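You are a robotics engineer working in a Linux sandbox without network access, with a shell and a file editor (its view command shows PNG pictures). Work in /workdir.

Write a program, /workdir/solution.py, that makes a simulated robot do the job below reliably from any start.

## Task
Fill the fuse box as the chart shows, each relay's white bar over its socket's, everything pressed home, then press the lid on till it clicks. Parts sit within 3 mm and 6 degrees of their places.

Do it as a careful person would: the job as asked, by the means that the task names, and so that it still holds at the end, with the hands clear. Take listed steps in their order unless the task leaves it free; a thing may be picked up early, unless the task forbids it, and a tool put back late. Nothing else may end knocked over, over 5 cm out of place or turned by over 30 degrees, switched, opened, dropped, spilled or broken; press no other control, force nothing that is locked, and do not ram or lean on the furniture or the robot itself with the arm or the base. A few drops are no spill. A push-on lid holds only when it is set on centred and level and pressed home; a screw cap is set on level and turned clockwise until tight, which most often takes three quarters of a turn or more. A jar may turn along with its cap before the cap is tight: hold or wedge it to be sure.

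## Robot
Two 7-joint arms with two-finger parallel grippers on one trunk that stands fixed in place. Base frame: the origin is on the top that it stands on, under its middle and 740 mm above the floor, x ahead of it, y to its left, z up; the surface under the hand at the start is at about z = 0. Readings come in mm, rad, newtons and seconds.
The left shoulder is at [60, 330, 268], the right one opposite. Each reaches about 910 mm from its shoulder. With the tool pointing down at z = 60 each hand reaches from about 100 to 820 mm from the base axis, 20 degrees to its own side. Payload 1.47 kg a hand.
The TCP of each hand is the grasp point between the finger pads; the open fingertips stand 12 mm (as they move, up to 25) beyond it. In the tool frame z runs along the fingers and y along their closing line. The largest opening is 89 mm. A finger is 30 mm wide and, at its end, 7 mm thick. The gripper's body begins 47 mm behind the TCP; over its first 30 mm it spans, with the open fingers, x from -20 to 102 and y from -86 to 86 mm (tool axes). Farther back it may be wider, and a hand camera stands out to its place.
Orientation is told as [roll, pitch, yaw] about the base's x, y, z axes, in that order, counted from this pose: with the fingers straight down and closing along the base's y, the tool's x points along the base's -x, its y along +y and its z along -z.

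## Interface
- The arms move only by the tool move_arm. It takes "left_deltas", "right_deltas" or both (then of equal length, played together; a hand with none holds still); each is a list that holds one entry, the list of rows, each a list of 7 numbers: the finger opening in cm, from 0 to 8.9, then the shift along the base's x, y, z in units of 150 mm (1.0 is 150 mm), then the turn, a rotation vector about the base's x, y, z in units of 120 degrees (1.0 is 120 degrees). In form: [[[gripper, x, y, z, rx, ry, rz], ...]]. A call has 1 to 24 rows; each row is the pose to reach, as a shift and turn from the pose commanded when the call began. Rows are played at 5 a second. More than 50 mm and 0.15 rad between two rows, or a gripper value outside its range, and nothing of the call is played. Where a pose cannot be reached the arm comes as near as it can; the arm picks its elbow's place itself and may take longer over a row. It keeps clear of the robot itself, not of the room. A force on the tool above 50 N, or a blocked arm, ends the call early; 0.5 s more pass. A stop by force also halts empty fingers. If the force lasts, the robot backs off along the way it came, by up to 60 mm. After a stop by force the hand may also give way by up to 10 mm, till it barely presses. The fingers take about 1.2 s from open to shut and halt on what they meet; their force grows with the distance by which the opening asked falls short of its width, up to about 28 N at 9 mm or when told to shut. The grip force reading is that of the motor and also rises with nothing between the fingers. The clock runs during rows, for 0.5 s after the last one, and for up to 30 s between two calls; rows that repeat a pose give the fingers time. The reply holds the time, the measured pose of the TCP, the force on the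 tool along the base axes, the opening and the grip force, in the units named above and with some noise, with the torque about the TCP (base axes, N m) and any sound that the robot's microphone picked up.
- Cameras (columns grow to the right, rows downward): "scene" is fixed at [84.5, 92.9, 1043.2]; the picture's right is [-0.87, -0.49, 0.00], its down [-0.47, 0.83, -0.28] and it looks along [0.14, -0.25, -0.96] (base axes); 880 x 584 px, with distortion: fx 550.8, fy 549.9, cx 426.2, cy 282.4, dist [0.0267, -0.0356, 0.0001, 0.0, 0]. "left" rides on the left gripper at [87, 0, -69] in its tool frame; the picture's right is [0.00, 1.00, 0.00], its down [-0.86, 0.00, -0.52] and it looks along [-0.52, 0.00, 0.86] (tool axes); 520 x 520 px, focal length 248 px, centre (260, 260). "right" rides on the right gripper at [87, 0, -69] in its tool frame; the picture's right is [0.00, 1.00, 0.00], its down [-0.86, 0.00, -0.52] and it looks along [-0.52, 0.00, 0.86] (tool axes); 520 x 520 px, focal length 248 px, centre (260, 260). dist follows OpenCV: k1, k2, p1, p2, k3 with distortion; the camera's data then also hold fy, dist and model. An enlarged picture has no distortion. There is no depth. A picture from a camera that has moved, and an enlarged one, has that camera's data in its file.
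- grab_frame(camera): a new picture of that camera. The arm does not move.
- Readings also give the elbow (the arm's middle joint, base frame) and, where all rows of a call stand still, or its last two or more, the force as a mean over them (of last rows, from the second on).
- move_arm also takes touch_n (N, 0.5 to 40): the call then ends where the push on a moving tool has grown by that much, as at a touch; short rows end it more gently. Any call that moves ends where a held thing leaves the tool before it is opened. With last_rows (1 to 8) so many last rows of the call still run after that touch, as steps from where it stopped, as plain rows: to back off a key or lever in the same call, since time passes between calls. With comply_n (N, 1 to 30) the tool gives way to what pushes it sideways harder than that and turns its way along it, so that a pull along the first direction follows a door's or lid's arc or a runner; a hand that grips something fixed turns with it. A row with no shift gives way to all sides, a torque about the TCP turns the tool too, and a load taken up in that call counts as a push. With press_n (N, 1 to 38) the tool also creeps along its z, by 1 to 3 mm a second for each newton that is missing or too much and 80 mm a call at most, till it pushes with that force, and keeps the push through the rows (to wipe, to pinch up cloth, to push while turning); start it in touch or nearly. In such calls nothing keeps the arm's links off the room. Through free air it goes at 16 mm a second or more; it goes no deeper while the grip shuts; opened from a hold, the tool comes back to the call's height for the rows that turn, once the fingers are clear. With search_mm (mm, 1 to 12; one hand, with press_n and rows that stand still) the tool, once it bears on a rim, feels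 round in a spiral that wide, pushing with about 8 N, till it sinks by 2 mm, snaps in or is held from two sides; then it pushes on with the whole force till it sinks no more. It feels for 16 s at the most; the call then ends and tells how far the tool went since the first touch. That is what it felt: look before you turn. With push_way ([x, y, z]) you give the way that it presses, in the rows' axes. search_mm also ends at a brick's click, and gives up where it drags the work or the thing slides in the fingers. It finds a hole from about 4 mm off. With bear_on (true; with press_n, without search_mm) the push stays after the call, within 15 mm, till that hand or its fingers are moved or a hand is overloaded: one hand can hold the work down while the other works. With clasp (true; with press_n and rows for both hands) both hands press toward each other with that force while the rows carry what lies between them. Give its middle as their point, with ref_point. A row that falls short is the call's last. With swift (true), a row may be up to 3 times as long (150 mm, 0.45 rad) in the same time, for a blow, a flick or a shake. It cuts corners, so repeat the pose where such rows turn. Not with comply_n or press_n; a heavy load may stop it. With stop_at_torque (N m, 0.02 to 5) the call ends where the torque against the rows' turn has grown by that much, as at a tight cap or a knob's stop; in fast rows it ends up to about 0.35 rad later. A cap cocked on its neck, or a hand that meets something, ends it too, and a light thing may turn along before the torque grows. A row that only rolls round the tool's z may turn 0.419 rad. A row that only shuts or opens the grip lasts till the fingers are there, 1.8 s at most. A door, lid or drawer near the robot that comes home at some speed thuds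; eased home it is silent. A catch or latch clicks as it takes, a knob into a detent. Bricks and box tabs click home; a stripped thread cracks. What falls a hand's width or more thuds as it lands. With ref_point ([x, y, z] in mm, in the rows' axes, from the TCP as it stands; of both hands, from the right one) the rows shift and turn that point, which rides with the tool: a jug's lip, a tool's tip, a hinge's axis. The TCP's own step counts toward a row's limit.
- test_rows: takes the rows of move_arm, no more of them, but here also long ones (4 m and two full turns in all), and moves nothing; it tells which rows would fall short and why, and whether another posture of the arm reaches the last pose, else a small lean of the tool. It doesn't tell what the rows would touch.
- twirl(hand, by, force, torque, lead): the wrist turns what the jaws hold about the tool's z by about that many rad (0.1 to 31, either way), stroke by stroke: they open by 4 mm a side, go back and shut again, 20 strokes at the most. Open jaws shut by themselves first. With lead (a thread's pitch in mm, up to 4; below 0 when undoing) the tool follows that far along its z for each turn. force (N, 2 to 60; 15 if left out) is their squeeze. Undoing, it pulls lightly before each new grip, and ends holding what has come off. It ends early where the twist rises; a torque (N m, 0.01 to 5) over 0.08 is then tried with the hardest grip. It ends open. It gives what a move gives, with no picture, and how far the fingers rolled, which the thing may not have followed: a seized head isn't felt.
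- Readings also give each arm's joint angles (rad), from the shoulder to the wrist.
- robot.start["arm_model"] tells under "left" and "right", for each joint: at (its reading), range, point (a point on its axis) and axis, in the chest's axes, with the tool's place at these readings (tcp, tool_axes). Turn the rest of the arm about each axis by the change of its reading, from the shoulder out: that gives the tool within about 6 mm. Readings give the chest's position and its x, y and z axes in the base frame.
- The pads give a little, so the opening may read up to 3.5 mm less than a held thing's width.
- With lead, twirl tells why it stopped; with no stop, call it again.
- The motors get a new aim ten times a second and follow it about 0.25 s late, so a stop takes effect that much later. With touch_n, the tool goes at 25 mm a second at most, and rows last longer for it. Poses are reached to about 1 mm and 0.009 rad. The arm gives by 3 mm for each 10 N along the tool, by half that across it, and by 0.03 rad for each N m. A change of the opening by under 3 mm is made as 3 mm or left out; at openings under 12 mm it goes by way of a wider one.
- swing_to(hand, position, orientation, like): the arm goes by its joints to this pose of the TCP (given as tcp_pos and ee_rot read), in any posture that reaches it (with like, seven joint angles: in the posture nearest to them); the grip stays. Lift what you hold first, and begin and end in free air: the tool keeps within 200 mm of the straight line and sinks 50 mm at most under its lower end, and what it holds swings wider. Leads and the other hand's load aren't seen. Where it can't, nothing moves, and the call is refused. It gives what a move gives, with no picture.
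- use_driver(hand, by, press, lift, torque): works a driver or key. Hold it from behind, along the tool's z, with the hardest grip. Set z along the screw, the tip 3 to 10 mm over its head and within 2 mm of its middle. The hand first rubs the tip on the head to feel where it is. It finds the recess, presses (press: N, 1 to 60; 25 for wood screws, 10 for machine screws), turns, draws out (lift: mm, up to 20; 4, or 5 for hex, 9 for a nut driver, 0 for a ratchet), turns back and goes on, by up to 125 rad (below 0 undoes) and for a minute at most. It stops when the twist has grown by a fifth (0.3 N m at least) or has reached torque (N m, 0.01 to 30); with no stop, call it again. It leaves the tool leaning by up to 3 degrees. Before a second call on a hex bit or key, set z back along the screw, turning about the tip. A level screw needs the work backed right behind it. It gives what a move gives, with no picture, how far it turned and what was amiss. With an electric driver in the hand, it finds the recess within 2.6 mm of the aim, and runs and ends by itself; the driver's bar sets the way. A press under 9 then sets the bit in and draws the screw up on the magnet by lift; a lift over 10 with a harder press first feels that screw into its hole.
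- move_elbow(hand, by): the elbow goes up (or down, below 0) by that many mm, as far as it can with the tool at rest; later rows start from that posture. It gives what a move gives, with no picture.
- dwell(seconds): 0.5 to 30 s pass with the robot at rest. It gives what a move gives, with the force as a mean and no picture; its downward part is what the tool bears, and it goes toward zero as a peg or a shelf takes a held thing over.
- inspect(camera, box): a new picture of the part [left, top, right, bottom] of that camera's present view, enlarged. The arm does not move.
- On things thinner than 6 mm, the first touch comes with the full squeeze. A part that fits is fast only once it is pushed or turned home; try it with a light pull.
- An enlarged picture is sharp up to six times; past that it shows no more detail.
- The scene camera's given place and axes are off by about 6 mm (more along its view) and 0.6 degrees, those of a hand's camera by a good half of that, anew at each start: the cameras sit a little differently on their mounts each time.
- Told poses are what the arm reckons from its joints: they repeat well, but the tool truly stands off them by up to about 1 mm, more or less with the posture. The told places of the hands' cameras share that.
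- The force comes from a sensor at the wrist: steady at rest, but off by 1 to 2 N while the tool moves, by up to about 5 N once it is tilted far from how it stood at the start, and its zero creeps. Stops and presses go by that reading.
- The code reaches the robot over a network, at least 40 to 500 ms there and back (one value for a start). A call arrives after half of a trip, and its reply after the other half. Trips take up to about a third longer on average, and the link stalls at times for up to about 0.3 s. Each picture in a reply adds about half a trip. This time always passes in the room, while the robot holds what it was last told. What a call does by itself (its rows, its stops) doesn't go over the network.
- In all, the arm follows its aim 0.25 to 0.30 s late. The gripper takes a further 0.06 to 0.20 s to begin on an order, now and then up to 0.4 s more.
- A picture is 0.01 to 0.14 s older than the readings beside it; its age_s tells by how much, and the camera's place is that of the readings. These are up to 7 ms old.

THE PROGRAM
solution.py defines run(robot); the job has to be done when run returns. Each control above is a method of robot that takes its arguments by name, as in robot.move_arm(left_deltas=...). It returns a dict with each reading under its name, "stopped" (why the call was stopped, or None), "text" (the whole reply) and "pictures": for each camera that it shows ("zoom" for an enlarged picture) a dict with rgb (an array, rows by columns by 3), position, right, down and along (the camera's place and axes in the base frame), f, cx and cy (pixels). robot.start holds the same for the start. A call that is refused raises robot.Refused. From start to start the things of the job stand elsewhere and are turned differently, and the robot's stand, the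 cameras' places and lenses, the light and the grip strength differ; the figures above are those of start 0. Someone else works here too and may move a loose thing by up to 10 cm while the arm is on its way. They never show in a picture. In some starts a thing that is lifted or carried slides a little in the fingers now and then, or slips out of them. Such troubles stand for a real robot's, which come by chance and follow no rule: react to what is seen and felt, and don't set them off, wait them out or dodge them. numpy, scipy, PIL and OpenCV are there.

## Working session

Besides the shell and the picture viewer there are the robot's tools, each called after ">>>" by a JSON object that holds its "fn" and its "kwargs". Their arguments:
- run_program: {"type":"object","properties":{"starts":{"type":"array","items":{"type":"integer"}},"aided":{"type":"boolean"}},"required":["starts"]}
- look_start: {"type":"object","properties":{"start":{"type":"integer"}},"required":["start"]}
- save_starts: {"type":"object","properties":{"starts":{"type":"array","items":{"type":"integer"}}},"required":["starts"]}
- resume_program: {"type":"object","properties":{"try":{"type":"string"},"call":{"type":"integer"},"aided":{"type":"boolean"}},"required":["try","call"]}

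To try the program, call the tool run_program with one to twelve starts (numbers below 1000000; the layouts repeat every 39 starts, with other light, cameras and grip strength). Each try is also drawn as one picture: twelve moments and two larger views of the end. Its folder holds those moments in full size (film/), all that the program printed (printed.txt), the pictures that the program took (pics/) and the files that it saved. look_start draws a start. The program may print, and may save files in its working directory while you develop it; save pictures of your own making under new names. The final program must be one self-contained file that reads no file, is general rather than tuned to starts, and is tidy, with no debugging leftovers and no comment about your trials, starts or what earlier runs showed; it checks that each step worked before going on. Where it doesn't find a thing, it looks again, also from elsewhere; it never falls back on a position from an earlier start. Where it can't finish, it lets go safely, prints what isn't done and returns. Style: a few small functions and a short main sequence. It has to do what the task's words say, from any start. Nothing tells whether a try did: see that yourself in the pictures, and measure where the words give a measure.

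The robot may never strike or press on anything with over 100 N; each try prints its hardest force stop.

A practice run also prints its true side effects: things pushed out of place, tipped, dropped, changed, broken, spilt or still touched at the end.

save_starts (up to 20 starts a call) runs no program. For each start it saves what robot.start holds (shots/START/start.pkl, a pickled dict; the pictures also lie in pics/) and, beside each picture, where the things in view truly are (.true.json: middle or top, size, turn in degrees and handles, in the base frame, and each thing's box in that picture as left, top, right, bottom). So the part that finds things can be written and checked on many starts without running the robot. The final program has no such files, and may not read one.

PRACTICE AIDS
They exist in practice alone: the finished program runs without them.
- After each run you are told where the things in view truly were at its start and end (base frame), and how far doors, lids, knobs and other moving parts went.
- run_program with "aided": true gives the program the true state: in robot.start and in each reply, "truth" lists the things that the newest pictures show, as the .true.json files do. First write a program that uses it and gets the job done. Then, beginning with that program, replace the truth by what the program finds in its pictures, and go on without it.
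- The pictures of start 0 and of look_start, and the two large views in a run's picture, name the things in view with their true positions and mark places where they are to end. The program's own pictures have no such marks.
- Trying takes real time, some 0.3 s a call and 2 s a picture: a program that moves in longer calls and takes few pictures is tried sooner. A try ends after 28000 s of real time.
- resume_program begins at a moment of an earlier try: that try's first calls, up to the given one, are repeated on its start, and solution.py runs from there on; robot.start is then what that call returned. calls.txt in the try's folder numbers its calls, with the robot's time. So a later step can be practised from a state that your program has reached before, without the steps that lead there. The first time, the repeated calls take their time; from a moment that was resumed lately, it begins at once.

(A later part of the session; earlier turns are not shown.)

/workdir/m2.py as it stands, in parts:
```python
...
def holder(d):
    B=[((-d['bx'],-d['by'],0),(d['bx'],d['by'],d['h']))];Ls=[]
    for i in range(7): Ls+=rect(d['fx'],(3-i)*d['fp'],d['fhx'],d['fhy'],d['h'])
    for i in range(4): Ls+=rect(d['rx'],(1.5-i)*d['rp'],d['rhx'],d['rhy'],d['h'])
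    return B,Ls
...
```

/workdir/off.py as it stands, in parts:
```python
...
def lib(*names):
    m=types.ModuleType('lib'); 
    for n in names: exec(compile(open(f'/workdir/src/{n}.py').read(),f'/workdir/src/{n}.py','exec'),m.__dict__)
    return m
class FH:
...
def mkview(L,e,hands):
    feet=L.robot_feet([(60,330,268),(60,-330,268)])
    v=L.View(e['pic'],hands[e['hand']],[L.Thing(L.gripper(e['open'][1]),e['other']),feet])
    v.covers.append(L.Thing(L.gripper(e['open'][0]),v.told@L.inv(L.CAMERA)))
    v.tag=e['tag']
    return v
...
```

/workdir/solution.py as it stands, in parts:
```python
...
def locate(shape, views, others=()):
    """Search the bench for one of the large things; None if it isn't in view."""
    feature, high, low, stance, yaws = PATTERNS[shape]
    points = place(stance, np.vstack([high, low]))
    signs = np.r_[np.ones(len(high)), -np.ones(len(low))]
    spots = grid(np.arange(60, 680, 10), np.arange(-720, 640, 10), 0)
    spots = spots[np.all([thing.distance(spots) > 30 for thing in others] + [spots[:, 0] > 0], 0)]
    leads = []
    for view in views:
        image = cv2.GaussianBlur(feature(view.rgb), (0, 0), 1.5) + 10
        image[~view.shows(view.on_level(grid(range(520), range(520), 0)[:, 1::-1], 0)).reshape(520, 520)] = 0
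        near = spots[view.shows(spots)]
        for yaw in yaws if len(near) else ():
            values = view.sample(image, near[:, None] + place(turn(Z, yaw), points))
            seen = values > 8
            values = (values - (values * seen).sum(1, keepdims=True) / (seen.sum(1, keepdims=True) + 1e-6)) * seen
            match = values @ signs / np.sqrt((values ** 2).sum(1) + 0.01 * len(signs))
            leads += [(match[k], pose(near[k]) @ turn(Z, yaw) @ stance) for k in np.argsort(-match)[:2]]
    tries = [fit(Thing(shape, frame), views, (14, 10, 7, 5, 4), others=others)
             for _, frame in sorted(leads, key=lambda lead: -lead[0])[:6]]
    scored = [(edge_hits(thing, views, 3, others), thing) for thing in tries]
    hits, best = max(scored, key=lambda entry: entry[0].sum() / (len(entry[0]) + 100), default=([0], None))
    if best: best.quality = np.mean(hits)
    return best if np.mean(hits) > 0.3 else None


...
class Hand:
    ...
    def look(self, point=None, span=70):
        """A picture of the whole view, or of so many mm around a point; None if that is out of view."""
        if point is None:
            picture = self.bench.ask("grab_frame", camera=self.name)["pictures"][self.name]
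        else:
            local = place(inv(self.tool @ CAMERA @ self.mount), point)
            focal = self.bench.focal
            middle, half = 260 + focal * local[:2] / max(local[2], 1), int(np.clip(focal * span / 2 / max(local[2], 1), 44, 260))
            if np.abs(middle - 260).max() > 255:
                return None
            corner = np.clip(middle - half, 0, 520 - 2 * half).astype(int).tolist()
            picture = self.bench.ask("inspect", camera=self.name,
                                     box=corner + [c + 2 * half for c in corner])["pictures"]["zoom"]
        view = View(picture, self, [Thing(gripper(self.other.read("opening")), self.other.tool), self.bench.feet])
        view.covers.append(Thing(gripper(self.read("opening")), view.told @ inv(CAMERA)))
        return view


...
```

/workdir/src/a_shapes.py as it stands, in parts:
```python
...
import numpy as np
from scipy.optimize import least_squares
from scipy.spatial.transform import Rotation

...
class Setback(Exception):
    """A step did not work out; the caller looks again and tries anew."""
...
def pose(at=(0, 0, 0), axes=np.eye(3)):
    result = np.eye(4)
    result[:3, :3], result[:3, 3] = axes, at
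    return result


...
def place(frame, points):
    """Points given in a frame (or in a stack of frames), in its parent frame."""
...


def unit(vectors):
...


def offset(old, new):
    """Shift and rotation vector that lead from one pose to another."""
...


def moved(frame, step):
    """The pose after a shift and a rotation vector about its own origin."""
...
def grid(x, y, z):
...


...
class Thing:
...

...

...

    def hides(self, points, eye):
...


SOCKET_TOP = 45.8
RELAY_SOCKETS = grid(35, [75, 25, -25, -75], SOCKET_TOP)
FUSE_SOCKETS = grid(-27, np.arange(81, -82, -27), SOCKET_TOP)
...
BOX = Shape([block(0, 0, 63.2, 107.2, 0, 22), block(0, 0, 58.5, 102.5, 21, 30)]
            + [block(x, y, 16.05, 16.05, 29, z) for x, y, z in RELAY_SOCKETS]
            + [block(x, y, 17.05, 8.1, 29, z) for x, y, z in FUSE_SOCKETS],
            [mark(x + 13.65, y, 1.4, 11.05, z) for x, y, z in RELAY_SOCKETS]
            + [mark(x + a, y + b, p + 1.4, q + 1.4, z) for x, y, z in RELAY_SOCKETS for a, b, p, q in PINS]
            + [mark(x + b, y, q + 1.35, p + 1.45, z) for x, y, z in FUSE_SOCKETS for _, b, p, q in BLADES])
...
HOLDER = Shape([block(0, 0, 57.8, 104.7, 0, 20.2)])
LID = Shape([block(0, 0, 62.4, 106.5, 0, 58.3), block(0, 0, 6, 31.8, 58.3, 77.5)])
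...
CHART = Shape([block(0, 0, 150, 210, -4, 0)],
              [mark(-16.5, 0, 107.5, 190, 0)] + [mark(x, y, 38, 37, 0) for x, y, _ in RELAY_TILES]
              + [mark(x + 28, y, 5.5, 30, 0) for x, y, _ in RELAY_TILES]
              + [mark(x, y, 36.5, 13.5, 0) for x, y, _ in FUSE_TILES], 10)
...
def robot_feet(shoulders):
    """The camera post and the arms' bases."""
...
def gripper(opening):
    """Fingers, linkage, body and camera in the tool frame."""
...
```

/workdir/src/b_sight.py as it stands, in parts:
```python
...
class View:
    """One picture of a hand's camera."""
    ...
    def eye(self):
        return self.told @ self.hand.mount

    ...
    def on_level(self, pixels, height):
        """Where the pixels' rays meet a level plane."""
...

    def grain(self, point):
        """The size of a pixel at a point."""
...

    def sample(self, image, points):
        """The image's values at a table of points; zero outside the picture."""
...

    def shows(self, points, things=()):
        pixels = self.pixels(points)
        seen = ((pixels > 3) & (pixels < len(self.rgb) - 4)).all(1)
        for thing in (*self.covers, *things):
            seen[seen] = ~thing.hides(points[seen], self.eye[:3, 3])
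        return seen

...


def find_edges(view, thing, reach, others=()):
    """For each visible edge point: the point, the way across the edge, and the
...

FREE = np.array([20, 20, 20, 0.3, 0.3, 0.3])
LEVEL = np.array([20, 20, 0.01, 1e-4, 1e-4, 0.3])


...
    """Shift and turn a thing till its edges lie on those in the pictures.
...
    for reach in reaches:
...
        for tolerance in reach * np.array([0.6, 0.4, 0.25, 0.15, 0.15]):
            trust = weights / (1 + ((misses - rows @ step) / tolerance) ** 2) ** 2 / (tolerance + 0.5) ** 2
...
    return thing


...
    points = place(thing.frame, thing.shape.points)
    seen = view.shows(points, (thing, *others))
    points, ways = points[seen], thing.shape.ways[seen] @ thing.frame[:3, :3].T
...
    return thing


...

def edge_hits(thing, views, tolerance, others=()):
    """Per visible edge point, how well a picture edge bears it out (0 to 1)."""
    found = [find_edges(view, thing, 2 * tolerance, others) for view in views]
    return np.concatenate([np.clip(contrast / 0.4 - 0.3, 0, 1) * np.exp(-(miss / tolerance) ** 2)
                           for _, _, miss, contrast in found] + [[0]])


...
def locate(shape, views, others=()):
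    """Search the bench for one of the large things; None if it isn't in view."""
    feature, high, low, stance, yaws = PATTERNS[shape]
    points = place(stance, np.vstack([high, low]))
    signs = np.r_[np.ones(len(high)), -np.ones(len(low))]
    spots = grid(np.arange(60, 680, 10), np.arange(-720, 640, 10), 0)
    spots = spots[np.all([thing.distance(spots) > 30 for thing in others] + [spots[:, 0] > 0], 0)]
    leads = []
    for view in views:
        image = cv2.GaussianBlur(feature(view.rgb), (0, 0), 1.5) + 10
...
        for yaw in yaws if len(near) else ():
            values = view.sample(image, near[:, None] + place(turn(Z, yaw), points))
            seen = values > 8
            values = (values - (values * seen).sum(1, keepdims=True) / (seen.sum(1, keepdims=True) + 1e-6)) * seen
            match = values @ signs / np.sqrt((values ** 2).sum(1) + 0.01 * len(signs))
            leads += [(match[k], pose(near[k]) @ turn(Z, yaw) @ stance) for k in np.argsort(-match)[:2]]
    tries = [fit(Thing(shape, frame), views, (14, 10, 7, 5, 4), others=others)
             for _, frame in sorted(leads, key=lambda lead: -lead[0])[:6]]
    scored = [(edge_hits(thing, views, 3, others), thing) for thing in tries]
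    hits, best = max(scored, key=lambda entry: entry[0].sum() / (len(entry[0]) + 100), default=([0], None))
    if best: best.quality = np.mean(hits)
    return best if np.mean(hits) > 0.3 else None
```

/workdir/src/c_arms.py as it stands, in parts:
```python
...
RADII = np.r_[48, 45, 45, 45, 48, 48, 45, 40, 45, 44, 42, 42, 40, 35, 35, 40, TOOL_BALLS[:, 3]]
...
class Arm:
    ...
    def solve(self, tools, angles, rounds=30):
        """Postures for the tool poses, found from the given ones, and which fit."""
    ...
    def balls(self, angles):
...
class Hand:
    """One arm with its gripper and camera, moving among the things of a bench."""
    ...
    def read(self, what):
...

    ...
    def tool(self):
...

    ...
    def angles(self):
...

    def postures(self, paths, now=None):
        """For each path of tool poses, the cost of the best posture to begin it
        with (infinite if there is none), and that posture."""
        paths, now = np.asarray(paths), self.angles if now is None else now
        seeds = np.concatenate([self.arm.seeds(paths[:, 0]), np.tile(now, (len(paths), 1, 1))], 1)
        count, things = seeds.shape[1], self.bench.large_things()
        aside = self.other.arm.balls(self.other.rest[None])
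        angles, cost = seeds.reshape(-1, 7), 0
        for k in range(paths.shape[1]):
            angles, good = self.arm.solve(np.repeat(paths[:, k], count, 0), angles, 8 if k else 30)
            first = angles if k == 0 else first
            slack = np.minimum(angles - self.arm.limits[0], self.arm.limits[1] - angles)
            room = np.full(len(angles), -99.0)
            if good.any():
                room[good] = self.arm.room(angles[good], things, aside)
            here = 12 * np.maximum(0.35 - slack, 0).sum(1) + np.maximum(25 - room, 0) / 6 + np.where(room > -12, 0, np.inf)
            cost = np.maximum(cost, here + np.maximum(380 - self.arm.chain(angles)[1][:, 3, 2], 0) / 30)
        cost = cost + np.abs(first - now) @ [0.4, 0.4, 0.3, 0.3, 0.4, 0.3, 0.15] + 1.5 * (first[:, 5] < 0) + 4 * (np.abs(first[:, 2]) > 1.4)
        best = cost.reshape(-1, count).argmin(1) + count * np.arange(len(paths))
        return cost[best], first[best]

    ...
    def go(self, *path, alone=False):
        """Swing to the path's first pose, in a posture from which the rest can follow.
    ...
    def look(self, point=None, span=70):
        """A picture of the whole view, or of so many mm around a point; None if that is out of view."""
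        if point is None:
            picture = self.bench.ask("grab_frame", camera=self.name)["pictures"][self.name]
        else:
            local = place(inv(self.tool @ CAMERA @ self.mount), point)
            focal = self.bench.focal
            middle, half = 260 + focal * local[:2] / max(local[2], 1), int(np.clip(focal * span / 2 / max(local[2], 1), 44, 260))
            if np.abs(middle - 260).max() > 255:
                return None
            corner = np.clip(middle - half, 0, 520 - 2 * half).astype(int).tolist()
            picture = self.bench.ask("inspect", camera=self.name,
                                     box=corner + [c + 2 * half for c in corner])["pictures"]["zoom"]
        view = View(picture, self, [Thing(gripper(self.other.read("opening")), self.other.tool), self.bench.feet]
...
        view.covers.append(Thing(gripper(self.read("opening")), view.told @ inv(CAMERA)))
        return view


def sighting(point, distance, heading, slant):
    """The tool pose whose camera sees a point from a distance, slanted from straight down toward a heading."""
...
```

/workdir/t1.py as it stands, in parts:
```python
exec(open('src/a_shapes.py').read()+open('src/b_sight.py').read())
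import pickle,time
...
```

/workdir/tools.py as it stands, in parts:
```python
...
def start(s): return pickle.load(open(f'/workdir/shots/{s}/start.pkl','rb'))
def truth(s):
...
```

View /workdir/v/a.jpg

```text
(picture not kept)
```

```bash
cd /workdir && python3 - <<'EOF'
import re
s=open('src/b_sight.py').read()
a=s.index('FREE = np.array'); b=s.index('def edge_hits')
s=s[:a]+'''FREE = np.array([20, 20, 20, 0.3, 0.3, 0.3])
LEVEL = np.array([20, 20, 0.01, 1e-4, 1e-4, 0.3])


def fit(thing, views, reaches, doubt=LEVEL, others=()):
    """Shift and turn a thing till its edges lie on those in the pictures.
    Doubt says how far each of its six coordinates may be off."""
    first = thing.frame
    for reach in reaches:
        points, across, misses, contrast = map(np.concatenate, zip(*(find_edges(v, thing, reach, others) for v in views)))
        rows = np.c_[across, np.cross(points - thing.frame[:3, 3], across)]
        weights, spent, step = np.clip(contrast / 0.5 - 0.3, 0, 1), offset(first, thing.frame), np.zeros(6)
        for tolerance in reach * np.array([0.6, 0.4, 0.25, 0.15, 0.15]):
            trust = weights / (1 + ((misses - rows @ step) / tolerance) ** 2) ** 2 / (tolerance + 0.5) ** 2
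            step = np.linalg.solve(rows.T * trust @ rows + np.diag(doubt ** -2.0), rows.T * trust @ misses - spent / doubt ** 2)
        thing.frame = moved(thing.frame, step)
    return thing


def align(thing, view, reach, others=()):
    """Slide a thing across the view to where most of its edges meet picture edges."""
    points = place(thing.frame, thing.shape.points)
    seen = view.shows(points, (thing, *others))
    points, ways = points[seen], thing.shape.ways[seen] @ thing.frame[:3, :3].T
    across = reach / 12 * unit(np.cross(points - view.eye[:3, 3], ways))
    image = cv2.GaussianBlur(np.sqrt(view.rgb + 8), (0, 0), reach / 15 / view.grain(thing.frame[:3, 3]))
    steps = np.linspace(-reach, reach, 21)
    shifts = grid(steps, steps, 0) @ view.eye[:3, :3].T
    slopes = [view.sample(image, (points + shift + across)[None]) - view.sample(image, (points + shift - across)[None])
              for shift in shifts] if len(points) else [np.zeros((1, 1, 3))]
    thing.frame = pose(shifts[np.argmax([np.minimum(np.linalg.norm(s, axis=2), 2).sum() for s in slopes])]) @ thing.frame
    return thing


def calibrate(hand, box, views):
    """Work out how the camera sits on a hand from its views of the box; returns the box's frame."""
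    corners = np.vstack([RELAY_SOCKETS, FUSE_SOCKETS])
    seen = [fit(align(Thing(BOX, box.frame), view, 14), [view], (4, 3, 2, 1.2, 1), FREE) for view in views]
    if min(edge_hits(thing, [view], 0.6).mean() for thing, view in zip(seen, views)) < 0.55:
        raise Setback(f"the {hand.name} camera does not show the box clearly")
    pixels = [view.pixels(place(thing.frame, corners)) for thing, view in zip(seen, views)]

    def misses(guess):
        hand.mount = moved(np.eye(4), guess[:6] * [1, 1, 1, 0.002, 0.002, 0.002])
        frame = moved(box.frame, [*guess[6:8], 0, 0, 0, guess[8] / 100])
        return frame, np.r_[np.ravel([v.pixels(place(frame, corners)) - p for v, p in zip(views, pixels)]), guess[:6] / 4]

    return misses(least_squares(lambda guess: misses(guess)[1], np.zeros(9)).x)[0]


'''+s[b:]
s=s.replace('''        image[~view.shows(view.on_level(grid(range(520), range(520), 0)[:, 1::-1], 0)).reshape(520, 520)] = 0
''','''        image *= view.bench_mask(others)
''')
s=s.replace('''            seen[seen] = ~thing.hides(points[seen], self.eye[:3, 3])
        return seen
''','''            seen[seen] = ~thing.hides(points[seen], self.eye[:3, 3])
        return seen

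    def bench_mask(self, things=()):
        """Per pixel, whether the bench top shows there, past the robot and the things."""
        steps = np.arange(2, 520, 5)
        seen = self.shows(self.on_level(grid(steps, steps, 0)[:, 1::-1], 0), things)
        return seen.reshape(104, 104).repeat(5, 0).repeat(5, 1)
''')
s=s.replace('''        near = spots[view.shows(spots)]
''','''        near = spots[view.shows(spots, others)]
''')
open('src/b_sight.py','w').write(s)

s=open('src/a_shapes.py').read()
s=s.replace('from scipy.spatial.transform import Rotation','from scipy.optimize import least_squares\nfrom scipy.spatial.transform import Rotation')
s=s.replace('''SOCKET_TOP = 45.8''','''class Balls:
    """Balls that stand for an arm's links."""

    def __init__(self, centres, radii):
        self.centres, self.radii = centres, radii

    def hides(self, points, eye):
        rays, ways = unit(points - eye), self.centres - eye
        along = rays @ ways.T
        return ((along > 0) & (along < np.linalg.norm(points - eye, axis=1)[:, None])
                & ((ways ** 2).sum(1) - along ** 2 < self.radii ** 2)).any(1)


SOCKET_TOP = 45.8''')
open('src/a_shapes.py','w').write(s)

s=open('src/c_arms.py').read()
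s=s.replace("+ 1.5 * (first[:, 5] < 0)","+ 1.5 * (first[:, 5] < 0) + 4 * (np.abs(first[:, 2]) > 1.4)")
s=s.replace('''        view = View(picture, self, [Thing(gripper(self.other.read("opening")), self.other.tool), self.bench.feet])
''','''        view = View(picture, self, [Thing(gripper(self.other.read("opening")), self.other.tool), self.bench.feet]
                    + [Balls(hand.arm.balls(hand.angles[None])[0, :21], RADII[:21] + 5) for hand in (self.other,)]
                    + [Balls(self.arm.balls(self.angles[None])[0, :13], RADII[:13] + 5)])
''')
open('src/c_arms.py','w').write(s)
EOF
cat > t4.py <<'EOF'
from off import *
L=lib('a_shapes','b_sight')
d=pickle.load(open('runs/007_start2/data.pkl','rb'))
H={n:FH(n) for n in ('left','right')}
V=[mkview(L,e,H) for e in d['log']]
for n in H:
  for tags in (['calib'],['calib','calib3']):
    H[n].mount=np.eye(4)
    vs=[v for v in V if v.hand.name==n and v.tag in tags]
    t=time.time()
    f=L.calibrate(H[n],L.Thing(L.BOX,d['things']['box']),vs)
    print(n,L.offset(np.eye(4),H[n].mount)*[1,1,1,1e3,1e3,1e3],f[:3,3],np.degrees(np.arctan2(f[1,0],f[0,0])),time.time()-t,[L.edge_hits(L.Thing(L.BOX,f),[v],.5).mean().round(2) for v in V if v.hand.name==n and v.tag.startswith('calib')])
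EOF
python3 t4.py
```

```text
left [ 0.64 -0.57 -0.57 -3.64  4.13  2.05] [ 272.2  -140.18   -0.  ] -0.1522792972948922 0.33046531677246094 [np.float64(0.79), np.float64(0.84), np.float64(0.8)]
left [ 0.47 -0.66 -0.59 -3.87  4.9   2.7 ] [ 272.23 -140.18   -0.  ] -0.1667156122895254 0.48298168182373047 [np.float64(0.79), np.float64(0.84), np.float64(0.82)]
right [ 0.42 -3.72 -4.21 -3.58  4.43  2.36] [ 272.1  -140.31   -0.  ] 0.3449024853349391 0.32154178619384766 [np.float64(0.77), np.float64(0.79), np.float64(0.68)]
right [ 0.12 -3.35 -4.51 -2.37  5.5   3.35] [ 272.04 -140.25   -0.  ] 0.3418880711439723 0.48918747901916504 [np.float64(0.76), np.float64(0.75), np.float64(0.77)]
```

```bash
cd /workdir && cat > src/x_collect.py <<'EOF'
import pickle, time
cv2.setNumThreads(1)
class Bench:
    def __init__(self, robot):
        self.robot, self.reading = robot, robot.start
        self.focal = robot.start["pictures"]["left"]["f"]
        self.hands = left, right = [Hand(self, name) for name in ("left", "right")]
        left.other, right.other = right, left
        self.feet = robot_feet([hand.arm.pivots[0] for hand in self.hands])
        self.box = self.holder = self.lid = self.chart = None
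        self.log=[]
    def large_things(self):
        return [t for t in (self.feet, self.box, self.holder, self.lid, self.chart) if t]
    def ask(self, control, **arguments):
        try:
            r=getattr(self.robot, control)(**arguments)
        except self.robot.Refused as refusal:
            raise Setback(f"{control} refused: {refusal}") from None
        self.last=r
        return r
    def call(self, control, **arguments):
        self.reading = self.ask(control, **arguments)

def run(robot):
    np.set_printoptions(precision=1,suppress=True,linewidth=170)
    T0=time.time()
    b=Bench(robot); left,right=b.hands; truth=list(robot.start['truth']); boxes={}
    def look(h,tag,*a):
        v=h.look(*a)
        if v:
            pic=list(b.last['pictures'].values())[0]
            b.log.append(dict(tag=tag,hand=h.name,pic=pic,other=h.other.tool,open=(h.read('opening'),h.other.read('opening')),q=(left.angles,right.angles),truth=b.last['truth']))
            for t in b.last['truth']:
                if not any(o['name']==t['name'] and np.linalg.norm(np.subtract(o['centre'],t['centre']))<3 for o in truth): truth.append(t)
        return v
    try:
        rows={}
        for h in b.hands:
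            d=max(0,360-h.tool[2,3]); rows[h.name+'_deltas']=[[[8.9,0,0,d*k/4/150,0,0,0] for k in range(1,5)]]
        b.call('move_arm',**rows)
        V=[]
        order=b.hands if left.tool[1,3]<-right.tool[1,3] else b.hands[::-1]
        for h in order:
            h.go(sighting(np.array([350,-260*h.arm.side,0]),480,0,15))
        for h in b.hands: V.append(look(h,'over'))
        b.box=locate(BOX,V); b.holder=locate(HOLDER,V,[b.box]); b.lid=locate(LID,V,[b.box,b.holder])
        h=left if b.box.frame[1,3]>0 else right
        h.go(sighting(np.array([600,b.box.frame[1,3]*.5-100*h.arm.side,100]),500,0,50)); b.chart=locate(CHART,[look(h,'chart')],[b.box])
        print([getattr(b,n) and round(float(getattr(b,n).quality),2) for n in ('box','holder','lid','chart')], b.lid and b.lid.frame[:2,3])
        c=place(b.box.frame,(0,0,35))
        for h in b.hands:
            C=[]
            for hd in (90,0,-90):
                try: h.go(sighting(c,240,hd,31)); C.append(look(h,'calib',c,230))
                except Setback as e: print(e)
            try: boxes[h.name]=calibrate(h,b.box,C)
            except Setback as e: print(e)
        print([f[:2,3] for f in boxes.values()])
        yc=b.holder.frame[1,3]
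        for h in b.hands:
            try: h.go(sighting(np.array([330,yc-30-200*h.arm.side,0]),460,0,15))
            except Setback as e: print(e); continue
        for h in b.hands:
            v=look(h,'survey')
            for t in list(truth):
                if ('blade' in t['name'] or 'relay' in t['name']) and (t['centre'][1]-yc+30)*h.arm.side<130: look(h,'zoom '+t['name'],np.array(t['centre']),100)
    except Exception as e:
        import traceback; print(traceback.format_exc()[-400:])
    pickle.dump(dict(log=b.log,truth=truth,boxes=boxes,mounts={h.name:h.mount for h in b.hands},things={n:getattr(b,n) and getattr(b,n).frame for n in ('box','holder','lid','chart')}),open('data.pkl','wb'))
    print('real',round(time.time()-T0))
EOF
cat src/a_shapes.py src/b_sight.py src/c_arms.py src/x_collect.py > solution.py && df -h /workdir | tail -1 && (nohup sh -c 'for i in $(seq 1 60); do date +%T; free -m | sed -n 2p; ps aux | grep -c "robot_lin[k]"; uptime; sleep 15; done' > /tmp/mon.txt 2>&1 &)
```

```text
/dev/vda        252G  1.7G   80G   3% /
```

>>> {"fn": "run_program", "kwargs": {"starts": [0,1,2,3,4,5,6,7], "aided": true}}

```text
start 0: the program ran to its end; ended at 3 s after 2 calls; force stops 0; side effects: none; picture: runs/008_start0/film.png
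truly, at the start (base frame, mm): yellow blade fuse middle [177.0, -285.0, 4.0], turned 180.0 degrees; red blade fuse middle [37.0, 176.0, 4.0], turned -69.0 degrees; green blade fuse middle [294.0, -102.0, 5.0], turned -119.0 degrees; blue blade fuse middle [406.0, -48.0, 4.0], turned 124.0 degrees; orange blade fuse middle [169.0, -321.0, 4.0], turned 4.0 degrees; green blade fuse middle [63.0, -196.0, 4.0], turned 41.0 degrees; white blade fuse middle [440.0, 71.0, 4.0], turned 102.0 degrees; lamp relay middle [85.0, 47.0, 19.0], turned -91.0 degrees; flasher relay middle [184.0, -32.0, 19.0], turned 118.0 degrees; lamp relay middle [389.0, -182.0, 19.0], turned 73.0 degrees; horn relay middle [454.0, -45.0, 19.0], turned -89.0 degrees; fuse box lid middle [174.0, -462.0, 39.0], turned 179.0 degrees; fuse chart middle [639.0, -270.0, 133.0], turned -99.0 degrees; black wire spool middle [715.0, 90.0, 35.0], turned 90.0 degrees; insulating tape middle [710.0, -600.0, 10.0], turned -90.0 degrees
truly, at the end (base frame, mm): yellow blade fuse middle [177.0, -285.0, 4.0], turned 180.0 degrees; red blade fuse middle [37.0, 176.0, 4.0], turned -69.0 degrees; green blade fuse middle [294.0, -102.0, 5.0], turned -119.0 degrees; blue blade fuse middle [406.0, -48.0, 4.0], turned 124.0 degrees; orange blade fuse middle [169.0, -321.0, 4.0], turned 4.0 degrees; green blade fuse middle [63.0, -196.0, 4.0], turned 41.0 degrees; white blade fuse middle [440.0, 71.0, 4.0], turned 102.0 degrees; lamp relay middle [85.0, 47.0, 19.0], turned -91.0 degrees; flasher relay middle [184.0, -32.0, 19.0], turned 118.0 degrees; lamp relay middle [389.0, -182.0, 19.0], turned 73.0 degrees; horn relay middle [454.0, -45.0, 19.0], turned -89.0 degrees; fuse box lid middle [174.0, -462.0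, 39.0], turned 179.0 degrees; fuse chart middle [639.0, -270.0, 133.0], turned -99.0 degrees
-260*h.arm.side,0]),480,0,15))
    ~~~~^^^^^^^^^^^^^^^^^^^^^^^^^^^^^^^^^^^^^^^^^^^^^^^^^^^^^^
  File "solution.py", line 546, in go
    self.travel(path[0], goal[0])
    ~~~~~~~~~~~^^^^^^^^^^^^^^^^^^
  File "solution.py", line 551, in travel
    raise Setback(f"the {self.name} arm has no clear way to {tool[:3, 3].round()}")
<run_path>.Setback: the right arm has no clear way to [ 290. -260.  373.]

real 3

start 1: the program ran to its end; ended at 52 s after 43 calls; force stops 0; side effects: none; picture: runs/008_start1/film.png
truly, at the start (base frame, mm): yellow blade fuse middle [411.0, -344.0, 4.0], turned 154.0 degrees; red blade fuse middle [172.0, 152.0, 4.0], turned -130.0 degrees; green blade fuse middle [149.0, -184.0, 4.0], turned 21.0 degrees; blue blade fuse middle [141.0, -36.0, 4.0], turned -85.0 degrees; orange blade fuse middle [433.0, 86.0, 4.0], turned -19.0 degrees; green blade fuse middle [85.0, -39.0, 4.0], turned -151.0 degrees; white blade fuse middle [381.0, 93.0, 4.0], turned -149.0 degrees; lamp relay middle [422.0, -44.0, 19.0], turned -54.0 degrees; flasher relay middle [398.0, -127.0, 14.0], turned -27.0 degrees; lamp relay middle [73.0, -140.0, 19.0], turned -118.0 degrees; horn relay middle [82.0, 70.0, 19.0], turned 67.0 degrees; fuse box lid middle [235.0, -547.0, 39.0], turned -60.0 degrees; fuse chart middle [621.0, -298.0, 133.0], turned -108.0 degrees; black wire spool middle [715.0, 90.0, 35.0], turned 90.0 degrees; insulating tape middle [710.0, -600.0, 10.0], turned -90.0 degrees
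truly, at the end (base frame, mm): yellow blade fuse middle [411.0, -344.0, 4.0], turned 154.0 degrees; red blade fuse middle [172.0, 152.0, 4.0], turned -130.0 degrees; green blade fuse middle [149.0, -184.0, 4.0], turned 21.0 degrees; blue blade fuse middle [141.0, -36.0, 4.0], turned -85.0 degrees; orange blade fuse middle [433.0, 86.0, 4.0], turned -19.0 degrees; green blade fuse middle [85.0, -39.0, 4.0], turned -151.0 degrees; white blade fuse middle [381.0, 93.0, 4.0], turned -149.0 degrees; lamp relay middle [422.0, -44.0, 19.0], turned -54.0 degrees; flasher relay middle [398.0, -127.0, 14.0], turned -27.0 degrees; lamp relay middle [73.0, -140.0, 19.0], turned -118.0 degrees; horn relay middle [82.0, 70.0, 19.0], turned 67.0 degrees; fuse box lid middle [235.0, -547.0, 39.0], turned -60.0 degrees; fuse chart middle [621.0, -298.0, 133.0], turned -108.0 degrees
[0.82, 0.9, 0.74, 0.74] [ 238.2 -546.4]
swing_to refused: it found no way there; nothing moved
[array([ 271.6, -239.4]), array([ 271.9, -239.3])]
real 73

start 2: the program ran to its end; ended at 63 s after 42 calls; force stops 0; side effects: none; picture: runs/008_start2/film.png
truly, at the start (base frame, mm): yellow blade fuse middle [377.0, 73.0, 4.0], turned -173.0 degrees; red blade fuse middle [90.0, 151.0, 4.0], turned 47.0 degrees; green blade fuse middle [148.0, 51.0, 4.0], turned 126.0 degrees; blue blade fuse middle [385.0, -93.0, 4.0], turned 133.0 degrees; orange blade fuse middle [159.0, -216.0, 4.0], turned 37.0 degrees; green blade fuse middle [186.0, 33.0, 4.0], turned 108.0 degrees; white blade fuse middle [113.0, 213.0, 4.0], turned -16.0 degrees; lamp relay middle [339.0, 264.0, 19.0], turned -179.0 degrees; flasher relay middle [330.0, 2.0, 14.0], turned 72.0 degrees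; lamp relay middle [381.0, -212.0, 14.0], turned 27.0 degrees; horn relay middle [414.0, 225.0, 19.0], turned 44.0 degrees; fuse box lid middle [272.0, -497.0, 39.0], turned -144.0 degrees; black wire spool middle [715.0, 190.0, 35.0], turned 90.0 degrees; fuse chart middle [571.0, -175.0, 133.0], turned -100.0 degrees; yellow wire spool middle [735.0, 300.0, 35.0], turned 90.0 degrees; red wire spool middle [720.0, 410.0, 35.0], turned 90.0 degrees
truly, at the end (base frame, mm): yellow blade fuse middle [377.0, 73.0, 4.0], turned -173.0 degrees; red blade fuse middle [90.0, 151.0, 4.0], turned 47.0 degrees; green blade fuse middle [148.0, 51.0, 4.0], turned 126.0 degrees; blue blade fuse middle [385.0, -93.0, 4.0], turned 133.0 degrees; orange blade fuse middle [159.0, -216.0, 4.0], turned 37.0 degrees; green blade fuse middle [186.0, 33.0, 4.0], turned 108.0 degrees; white blade fuse middle [113.0, 213.0, 4.0], turned -16.0 degrees; lamp relay middle [339.0, 264.0, 19.0], turned -179.0 degrees; flasher relay middle [330.0, 2.0, 14.0], turned 72.0 degrees; lamp relay middle [381.0, -212.0, 14.0], turned 27.0 degrees; horn relay middle [414.0, 225.0, 19.0], turned 44.0 degrees; fuse box lid middle [272.0, -497.0, 39.0], turned -144.0 degrees; fuse chart middle [571.0, -175.0, 133.0], turned -100.0 degrees
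[0.83, 0.85, 0.88, 0.82] [ 276.1 -499.5]
[array([ 272.2, -140.1]), array([ 272. , -140.4])]
real 82

start 3: the program ran to its end; ended at 3 s after 2 calls; force stops 0; side effects: none; picture: runs/008_start3/film.png
truly, at the start (base frame, mm): yellow blade fuse middle [464.0, -154.0, 4.0], turned 139.0 degrees; red blade fuse middle [371.0, 10.0, 4.0], turned -149.0 degrees; green blade fuse middle [36.0, 102.0, 4.0], turned -22.0 degrees; blue blade fuse middle [168.0, 196.0, 4.0], turned -155.0 degrees; orange blade fuse middle [353.0, -84.0, 4.0], turned -77.0 degrees; green blade fuse middle [464.0, 151.0, 4.0], turned -3.0 degrees; white blade fuse middle [122.0, -58.0, 4.0], turned -179.0 degrees; lamp relay middle [176.0, 257.0, 19.0], turned -25.0 degrees; flasher relay middle [352.0, 70.0, 19.0], turned 134.0 degrees; lamp relay middle [355.0, 255.0, 19.0], turned 176.0 degrees; horn relay middle [393.0, -90.0, 14.0], turned -72.0 degrees; fuse box lid middle [248.0, -385.0, 39.0], turned -9.0 degrees; fuse chart middle [623.0, -180.0, 133.0], turned -91.0 degrees; insulating tape middle [710.0, -500.0, 10.0], turned -90.0 degrees; black wire spool middle [715.0, 190.0, 35.0], turned 90.0 degrees; yellow wire spool middle [735.0, 300.0, 35.0], turned 90.0 degrees
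truly, at the end (base frame, mm): yellow blade fuse middle [464.0, -154.0, 4.0], turned 139.0 degrees; red blade fuse middle [371.0, 10.0, 4.0], turned -149.0 degrees; green blade fuse middle [36.0, 102.0, 4.0], turned -22.0 degrees; blue blade fuse middle [168.0, 196.0, 4.0], turned -155.0 degrees; orange blade fuse middle [353.0, -84.0, 4.0], turned -77.0 degrees; green blade fuse middle [464.0, 151.0, 4.0], turned -3.0 degrees; white blade fuse middle [122.0, -58.0, 4.0], turned -179.0 degrees; lamp relay middle [176.0, 257.0, 19.0], turned -25.0 degrees; flasher relay middle [352.0, 70.0, 19.0], turned 134.0 degrees; lamp relay middle [355.0, 255.0, 19.0], turned 176.0 degrees; horn relay middle [393.0, -90.0, 14.0], turned -72.0 degrees; fuse box lid middle [248.0, -385.0, 39.0], turned -9.0 degrees; fuse chart middle [623.0, -180.0, 133.0], turned -91.0 degrees; insulating tape middle [710.0, -500.0, 10.0], turned -90.0 degrees
-260*h.arm.side,0]),480,0,15))
    ~~~~^^^^^^^^^^^^^^^^^^^^^^^^^^^^^^^^^^^^^^^^^^^^^^^^^^^^^^
  File "solution.py", line 546, in go
    self.travel(path[0], goal[0])
    ~~~~~~~~~~~^^^^^^^^^^^^^^^^^^
  File "solution.py", line 551, in travel
    raise Setback(f"the {self.name} arm has no clear way to {tool[:3, 3].round()}")
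<run_path>.Setback: the right arm has no clear way to [ 290. -260.  373.]

real 2

start 4: the program ran to its end; ended at 66 s after 40 calls; force stops 0; side effects: none; picture: runs/008_start4/film.png
truly, at the start (base frame, mm): yellow blade fuse middle [34.0, 218.0, 4.0], turned -22.0 degrees; red blade fuse middle [97.0, 144.0, 4.0], turned -134.0 degrees; green blade fuse middle [206.0, -55.0, 5.0], turned 161.0 degrees; blue blade fuse middle [364.0, -305.0, 4.0], turned 77.0 degrees; orange blade fuse middle [113.0, -230.0, 4.0], turned -118.0 degrees; green blade fuse middle [318.0, 111.0, 4.0], turned -176.0 degrees; white blade fuse middle [116.0, -88.0, 4.0], turned 118.0 degrees; lamp relay middle [51.0, -80.0, 19.0], turned -122.0 degrees; flasher relay middle [374.0, 74.0, 19.0], turned -76.0 degrees; lamp relay middle [54.0, -178.0, 19.0], turned 128.0 degrees; horn relay middle [132.0, -21.0, 19.0], turned 168.0 degrees; fuse box lid middle [192.0, -536.0, 39.0], turned -12.0 degrees; fuse chart middle [590.0, -255.0, 133.0], turned -83.0 degrees; insulating tape middle [660.0, -550.0, 10.0], turned -90.0 degrees; torch middle [650.0, -710.0, 22.0], turned -40.0 degrees; black wire spool middle [665.0, 140.0, 35.0], turned 90.0 degrees
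truly, at the end (base frame, mm): yellow blade fuse middle [34.0, 218.0, 4.0], turned -22.0 degrees; red blade fuse middle [97.0, 144.0, 4.0], turned -134.0 degrees; green blade fuse middle [206.0, -55.0, 5.0], turned 161.0 degrees; blue blade fuse middle [364.0, -305.0, 4.0], turned 77.0 degrees; orange blade fuse middle [113.0, -230.0, 4.0], turned -118.0 degrees; green blade fuse middle [318.0, 111.0, 4.0], turned -176.0 degrees; white blade fuse middle [116.0, -88.0, 4.0], turned 118.0 degrees; lamp relay middle [51.0, -80.0, 19.0], turned -122.0 degrees; flasher relay middle [374.0, 74.0, 19.0], turned -76.0 degrees; lamp relay middle [54.0, -178.0, 19.0], turned 128.0 degrees; horn relay middle [132.0, -21.0, 19.0], turned 168.0 degrees; fuse box lid middle [192.0, -536.0, 39.0], turned -12.0 degrees; fuse chart middle [590.0, -255.0, 133.0], turned -83.0 degrees
[0.77, 0.75, 0.59, 0.63] [ 201.8 -514.8]
swing_to refused: it found no way there; nothing moved
swing_to refused: it found no way there; nothing moved
[array([ 221.4, -192.1]), array([ 222.2, -190. ])]
real 84

start 5: the program ran to its end; ended at 73 s after 44 calls; force stops 0; side effects: none; picture: runs/008_start5/film.png
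truly, at the start (base frame, mm): yellow blade fuse middle [148.0, -28.0, 4.0], turned -131.0 degrees; red blade fuse middle [484.0, 179.0, 4.0], turned -159.0 degrees; green blade fuse middle [97.0, 137.0, 4.0], turned 164.0 degrees; blue blade fuse middle [419.0, -117.0, 4.0], turned 104.0 degrees; orange blade fuse middle [366.0, 195.0, 4.0], turned 169.0 degrees; green blade fuse middle [424.0, 314.0, 4.0], turned -175.0 degrees; white blade fuse middle [126.0, 199.0, 4.0], turned -9.0 degrees; lamp relay middle [415.0, 133.0, 19.0], turned -60.0 degrees; flasher relay middle [293.0, 87.0, 19.0], turned 65.0 degrees; lamp relay middle [100.0, 75.0, 19.0], turned -16.0 degrees; horn relay middle [256.0, 391.0, 19.0], turned 69.0 degrees; fuse box lid middle [295.0, -279.0, 39.0], turned 7.0 degrees; fuse chart middle [594.0, -139.0, 133.0], turned -88.0 degrees; black wire spool middle [715.0, 290.0, 35.0], turned 90.0 degrees; yellow wire spool middle [735.0, 400.0, 35.0], turned 90.0 degrees
truly, at the end (base frame, mm): yellow blade fuse middle [148.0, -28.0, 4.0], turned -131.0 degrees; red blade fuse middle [484.0, 179.0, 4.0], turned -159.0 degrees; green blade fuse middle [97.0, 137.0, 4.0], turned 164.0 degrees; blue blade fuse middle [419.0, -117.0, 4.0], turned 104.0 degrees; orange blade fuse middle [366.0, 195.0, 4.0], turned 169.0 degrees; green blade fuse middle [424.0, 314.0, 4.0], turned -175.0 degrees; white blade fuse middle [126.0, 199.0, 4.0], turned -9.0 degrees; lamp relay middle [415.0, 133.0, 19.0], turned -60.0 degrees; flasher relay middle [293.0, 87.0, 19.0], turned 65.0 degrees; lamp relay middle [100.0, 75.0, 19.0], turned -16.0 degrees; horn relay middle [256.0, 391.0, 19.0], turned 69.0 degrees; fuse box lid middle [295.0, -279.0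, 39.0], turned 7.0 degrees; fuse chart middle [594.0, -139.0, 133.0], turned -88.0 degrees
[0.77, 0.8, 0.84, 0.82] [ 293.4 -278.3]
[array([271.5, -39.6]), array([272.1, -39.4])]
real 92

start 6: the program ran to its end; ended at 67 s after 42 calls; force stops 0; side effects: none; picture: runs/008_start6/film.png
truly, at the start (base frame, mm): yellow blade fuse middle [443.0, -89.0, 4.0], turned -60.0 degrees; red blade fuse middle [229.0, 237.0, 4.0], turned -177.0 degrees; green blade fuse middle [108.0, -29.0, 4.0], turned 100.0 degrees; blue blade fuse middle [51.0, 63.0, 4.0], turned 18.0 degrees; orange blade fuse middle [414.0, 3.0, 4.0], turned -33.0 degrees; green blade fuse middle [204.0, -282.0, 20.0], turned 1.0 degrees; white blade fuse middle [358.0, 98.0, 4.0], turned -134.0 degrees; lamp relay middle [160.0, -144.0, 19.0], turned -90.0 degrees; flasher relay middle [153.0, -276.0, 19.0], turned -83.0 degrees; lamp relay middle [436.0, -165.0, 19.0], turned 27.0 degrees; horn relay middle [357.0, -24.0, 19.0], turned 75.0 degrees; fuse box lid middle [213.0, -569.0, 39.0], turned 22.0 degrees; fuse chart middle [642.0, -227.0, 133.0], turned -90.0 degrees; black wire spool middle [715.0, 90.0, 35.0], turned 90.0 degrees
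truly, at the end (base frame, mm): yellow blade fuse middle [443.0, -89.0, 4.0], turned -60.0 degrees; red blade fuse middle [229.0, 237.0, 4.0], turned -177.0 degrees; green blade fuse middle [108.0, -29.0, 4.0], turned 100.0 degrees; blue blade fuse middle [51.0, 63.0, 4.0], turned 18.0 degrees; orange blade fuse middle [414.0, 3.0, 4.0], turned -33.0 degrees; green blade fuse middle [204.0, -282.0, 20.0], turned 1.0 degrees; white blade fuse middle [358.0, 98.0, 4.0], turned -134.0 degrees; lamp relay middle [160.0, -144.0, 19.0], turned -90.0 degrees; flasher relay middle [153.0, -276.0, 19.0], turned -83.0 degrees; lamp relay middle [436.0, -165.0, 19.0], turned 27.0 degrees; horn relay middle [357.0, -24.0, 19.0], turned 75.0 degrees; fuse box lid middle [213.0, -569.0, 39.0], turned 22.0 degrees
[0.77, 0.7, 0.46, 0.69] [ 210.7 -526.6]
swing_to refused: it found no way there; nothing moved
[array([ 272. , -238.8]), array([ 272.1, -239.8])]
real 77

start 7: the program ran to its end; ended at 67 s after 45 calls; force stops 0; side effects: none; picture: runs/008_start7/film.png
truly, at the start (base frame, mm): yellow blade fuse middle [386.0, 219.0, 4.0], turned -162.0 degrees; red blade fuse middle [397.0, -85.0, 4.0], turned 144.0 degrees; green blade fuse middle [224.0, 279.0, 4.0], turned 139.0 degrees; blue blade fuse middle [402.0, -127.0, 4.0], turned 136.0 degrees; orange blade fuse middle [285.0, 235.0, 4.0], turned 158.0 degrees; green blade fuse middle [443.0, 146.0, 4.0], turned 64.0 degrees; white blade fuse middle [336.0, -61.0, 4.0], turned -80.0 degrees; lamp relay middle [160.0, 75.0, 19.0], turned 43.0 degrees; lamp relay middle [443.0, 35.0, 19.0], turned -175.0 degrees; horn relay middle [255.0, -52.0, 19.0], turned 120.0 degrees; fuse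 box lid middle [204.0, -468.0, 39.0], turned 96.0 degrees; fuse chart middle [552.0, -247.0, 133.0], turned -85.0 degrees; black wire spool middle [715.0, 140.0, 35.0], turned 90.0 degrees
truly, at the end (base frame, mm): yellow blade fuse middle [386.0, 219.0, 4.0], turned -162.0 degrees; red blade fuse middle [397.0, -85.0, 4.0], turned 144.0 degrees; green blade fuse middle [224.0, 279.0, 4.0], turned 139.0 degrees; blue blade fuse middle [402.0, -127.0, 4.0], turned 136.0 degrees; orange blade fuse middle [285.0, 235.0, 4.0], turned 158.0 degrees; green blade fuse middle [443.0, 146.0, 4.0], turned 64.0 degrees; white blade fuse middle [336.0, -61.0, 4.0], turned -80.0 degrees; lamp relay middle [160.0, 75.0, 19.0], turned 43.0 degrees; flasher relay middle [104.0, 115.0, 19.0], turned 124.0 degrees; lamp relay middle [443.0, 35.0, 19.0], turned -175.0 degrees; horn relay middle [255.0, -52.0, 19.0], turned 120.0 degrees; fuse box lid middle [204.0, -468.0, 39.0], turned 96.0 degrees; fuse chart middle [552.0, -247.0, 133.0], turned -85.0 degrees
[0.78, 0.76, 0.91, 0.74] [ 202.9 -471.9]
[array([ 271.7, -190.5]), array([ 271.7, -190.3])]
real 77
```

```bash
paste - - - - < /tmp/mon.txt | awk '{print $1,$4,$9,$(NF-2)}' | head -50 | tr '\n' ';'
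```

```text
00:24:50 283 0 0.00,;00:25:05 283 0 0.00,;00:25:20 284 0 0.00,;00:25:35 280 0 0.00,;00:25:50 717 12 0.32,;00:26:05 817 18 1.14,;00:26:21 854 18 1.25,;00:26:36 846 18 1.13,;00:26:51 896 18 1.02,;00:27:06 655 9 1.09,;00:27:21 374 0 1.01,;
```

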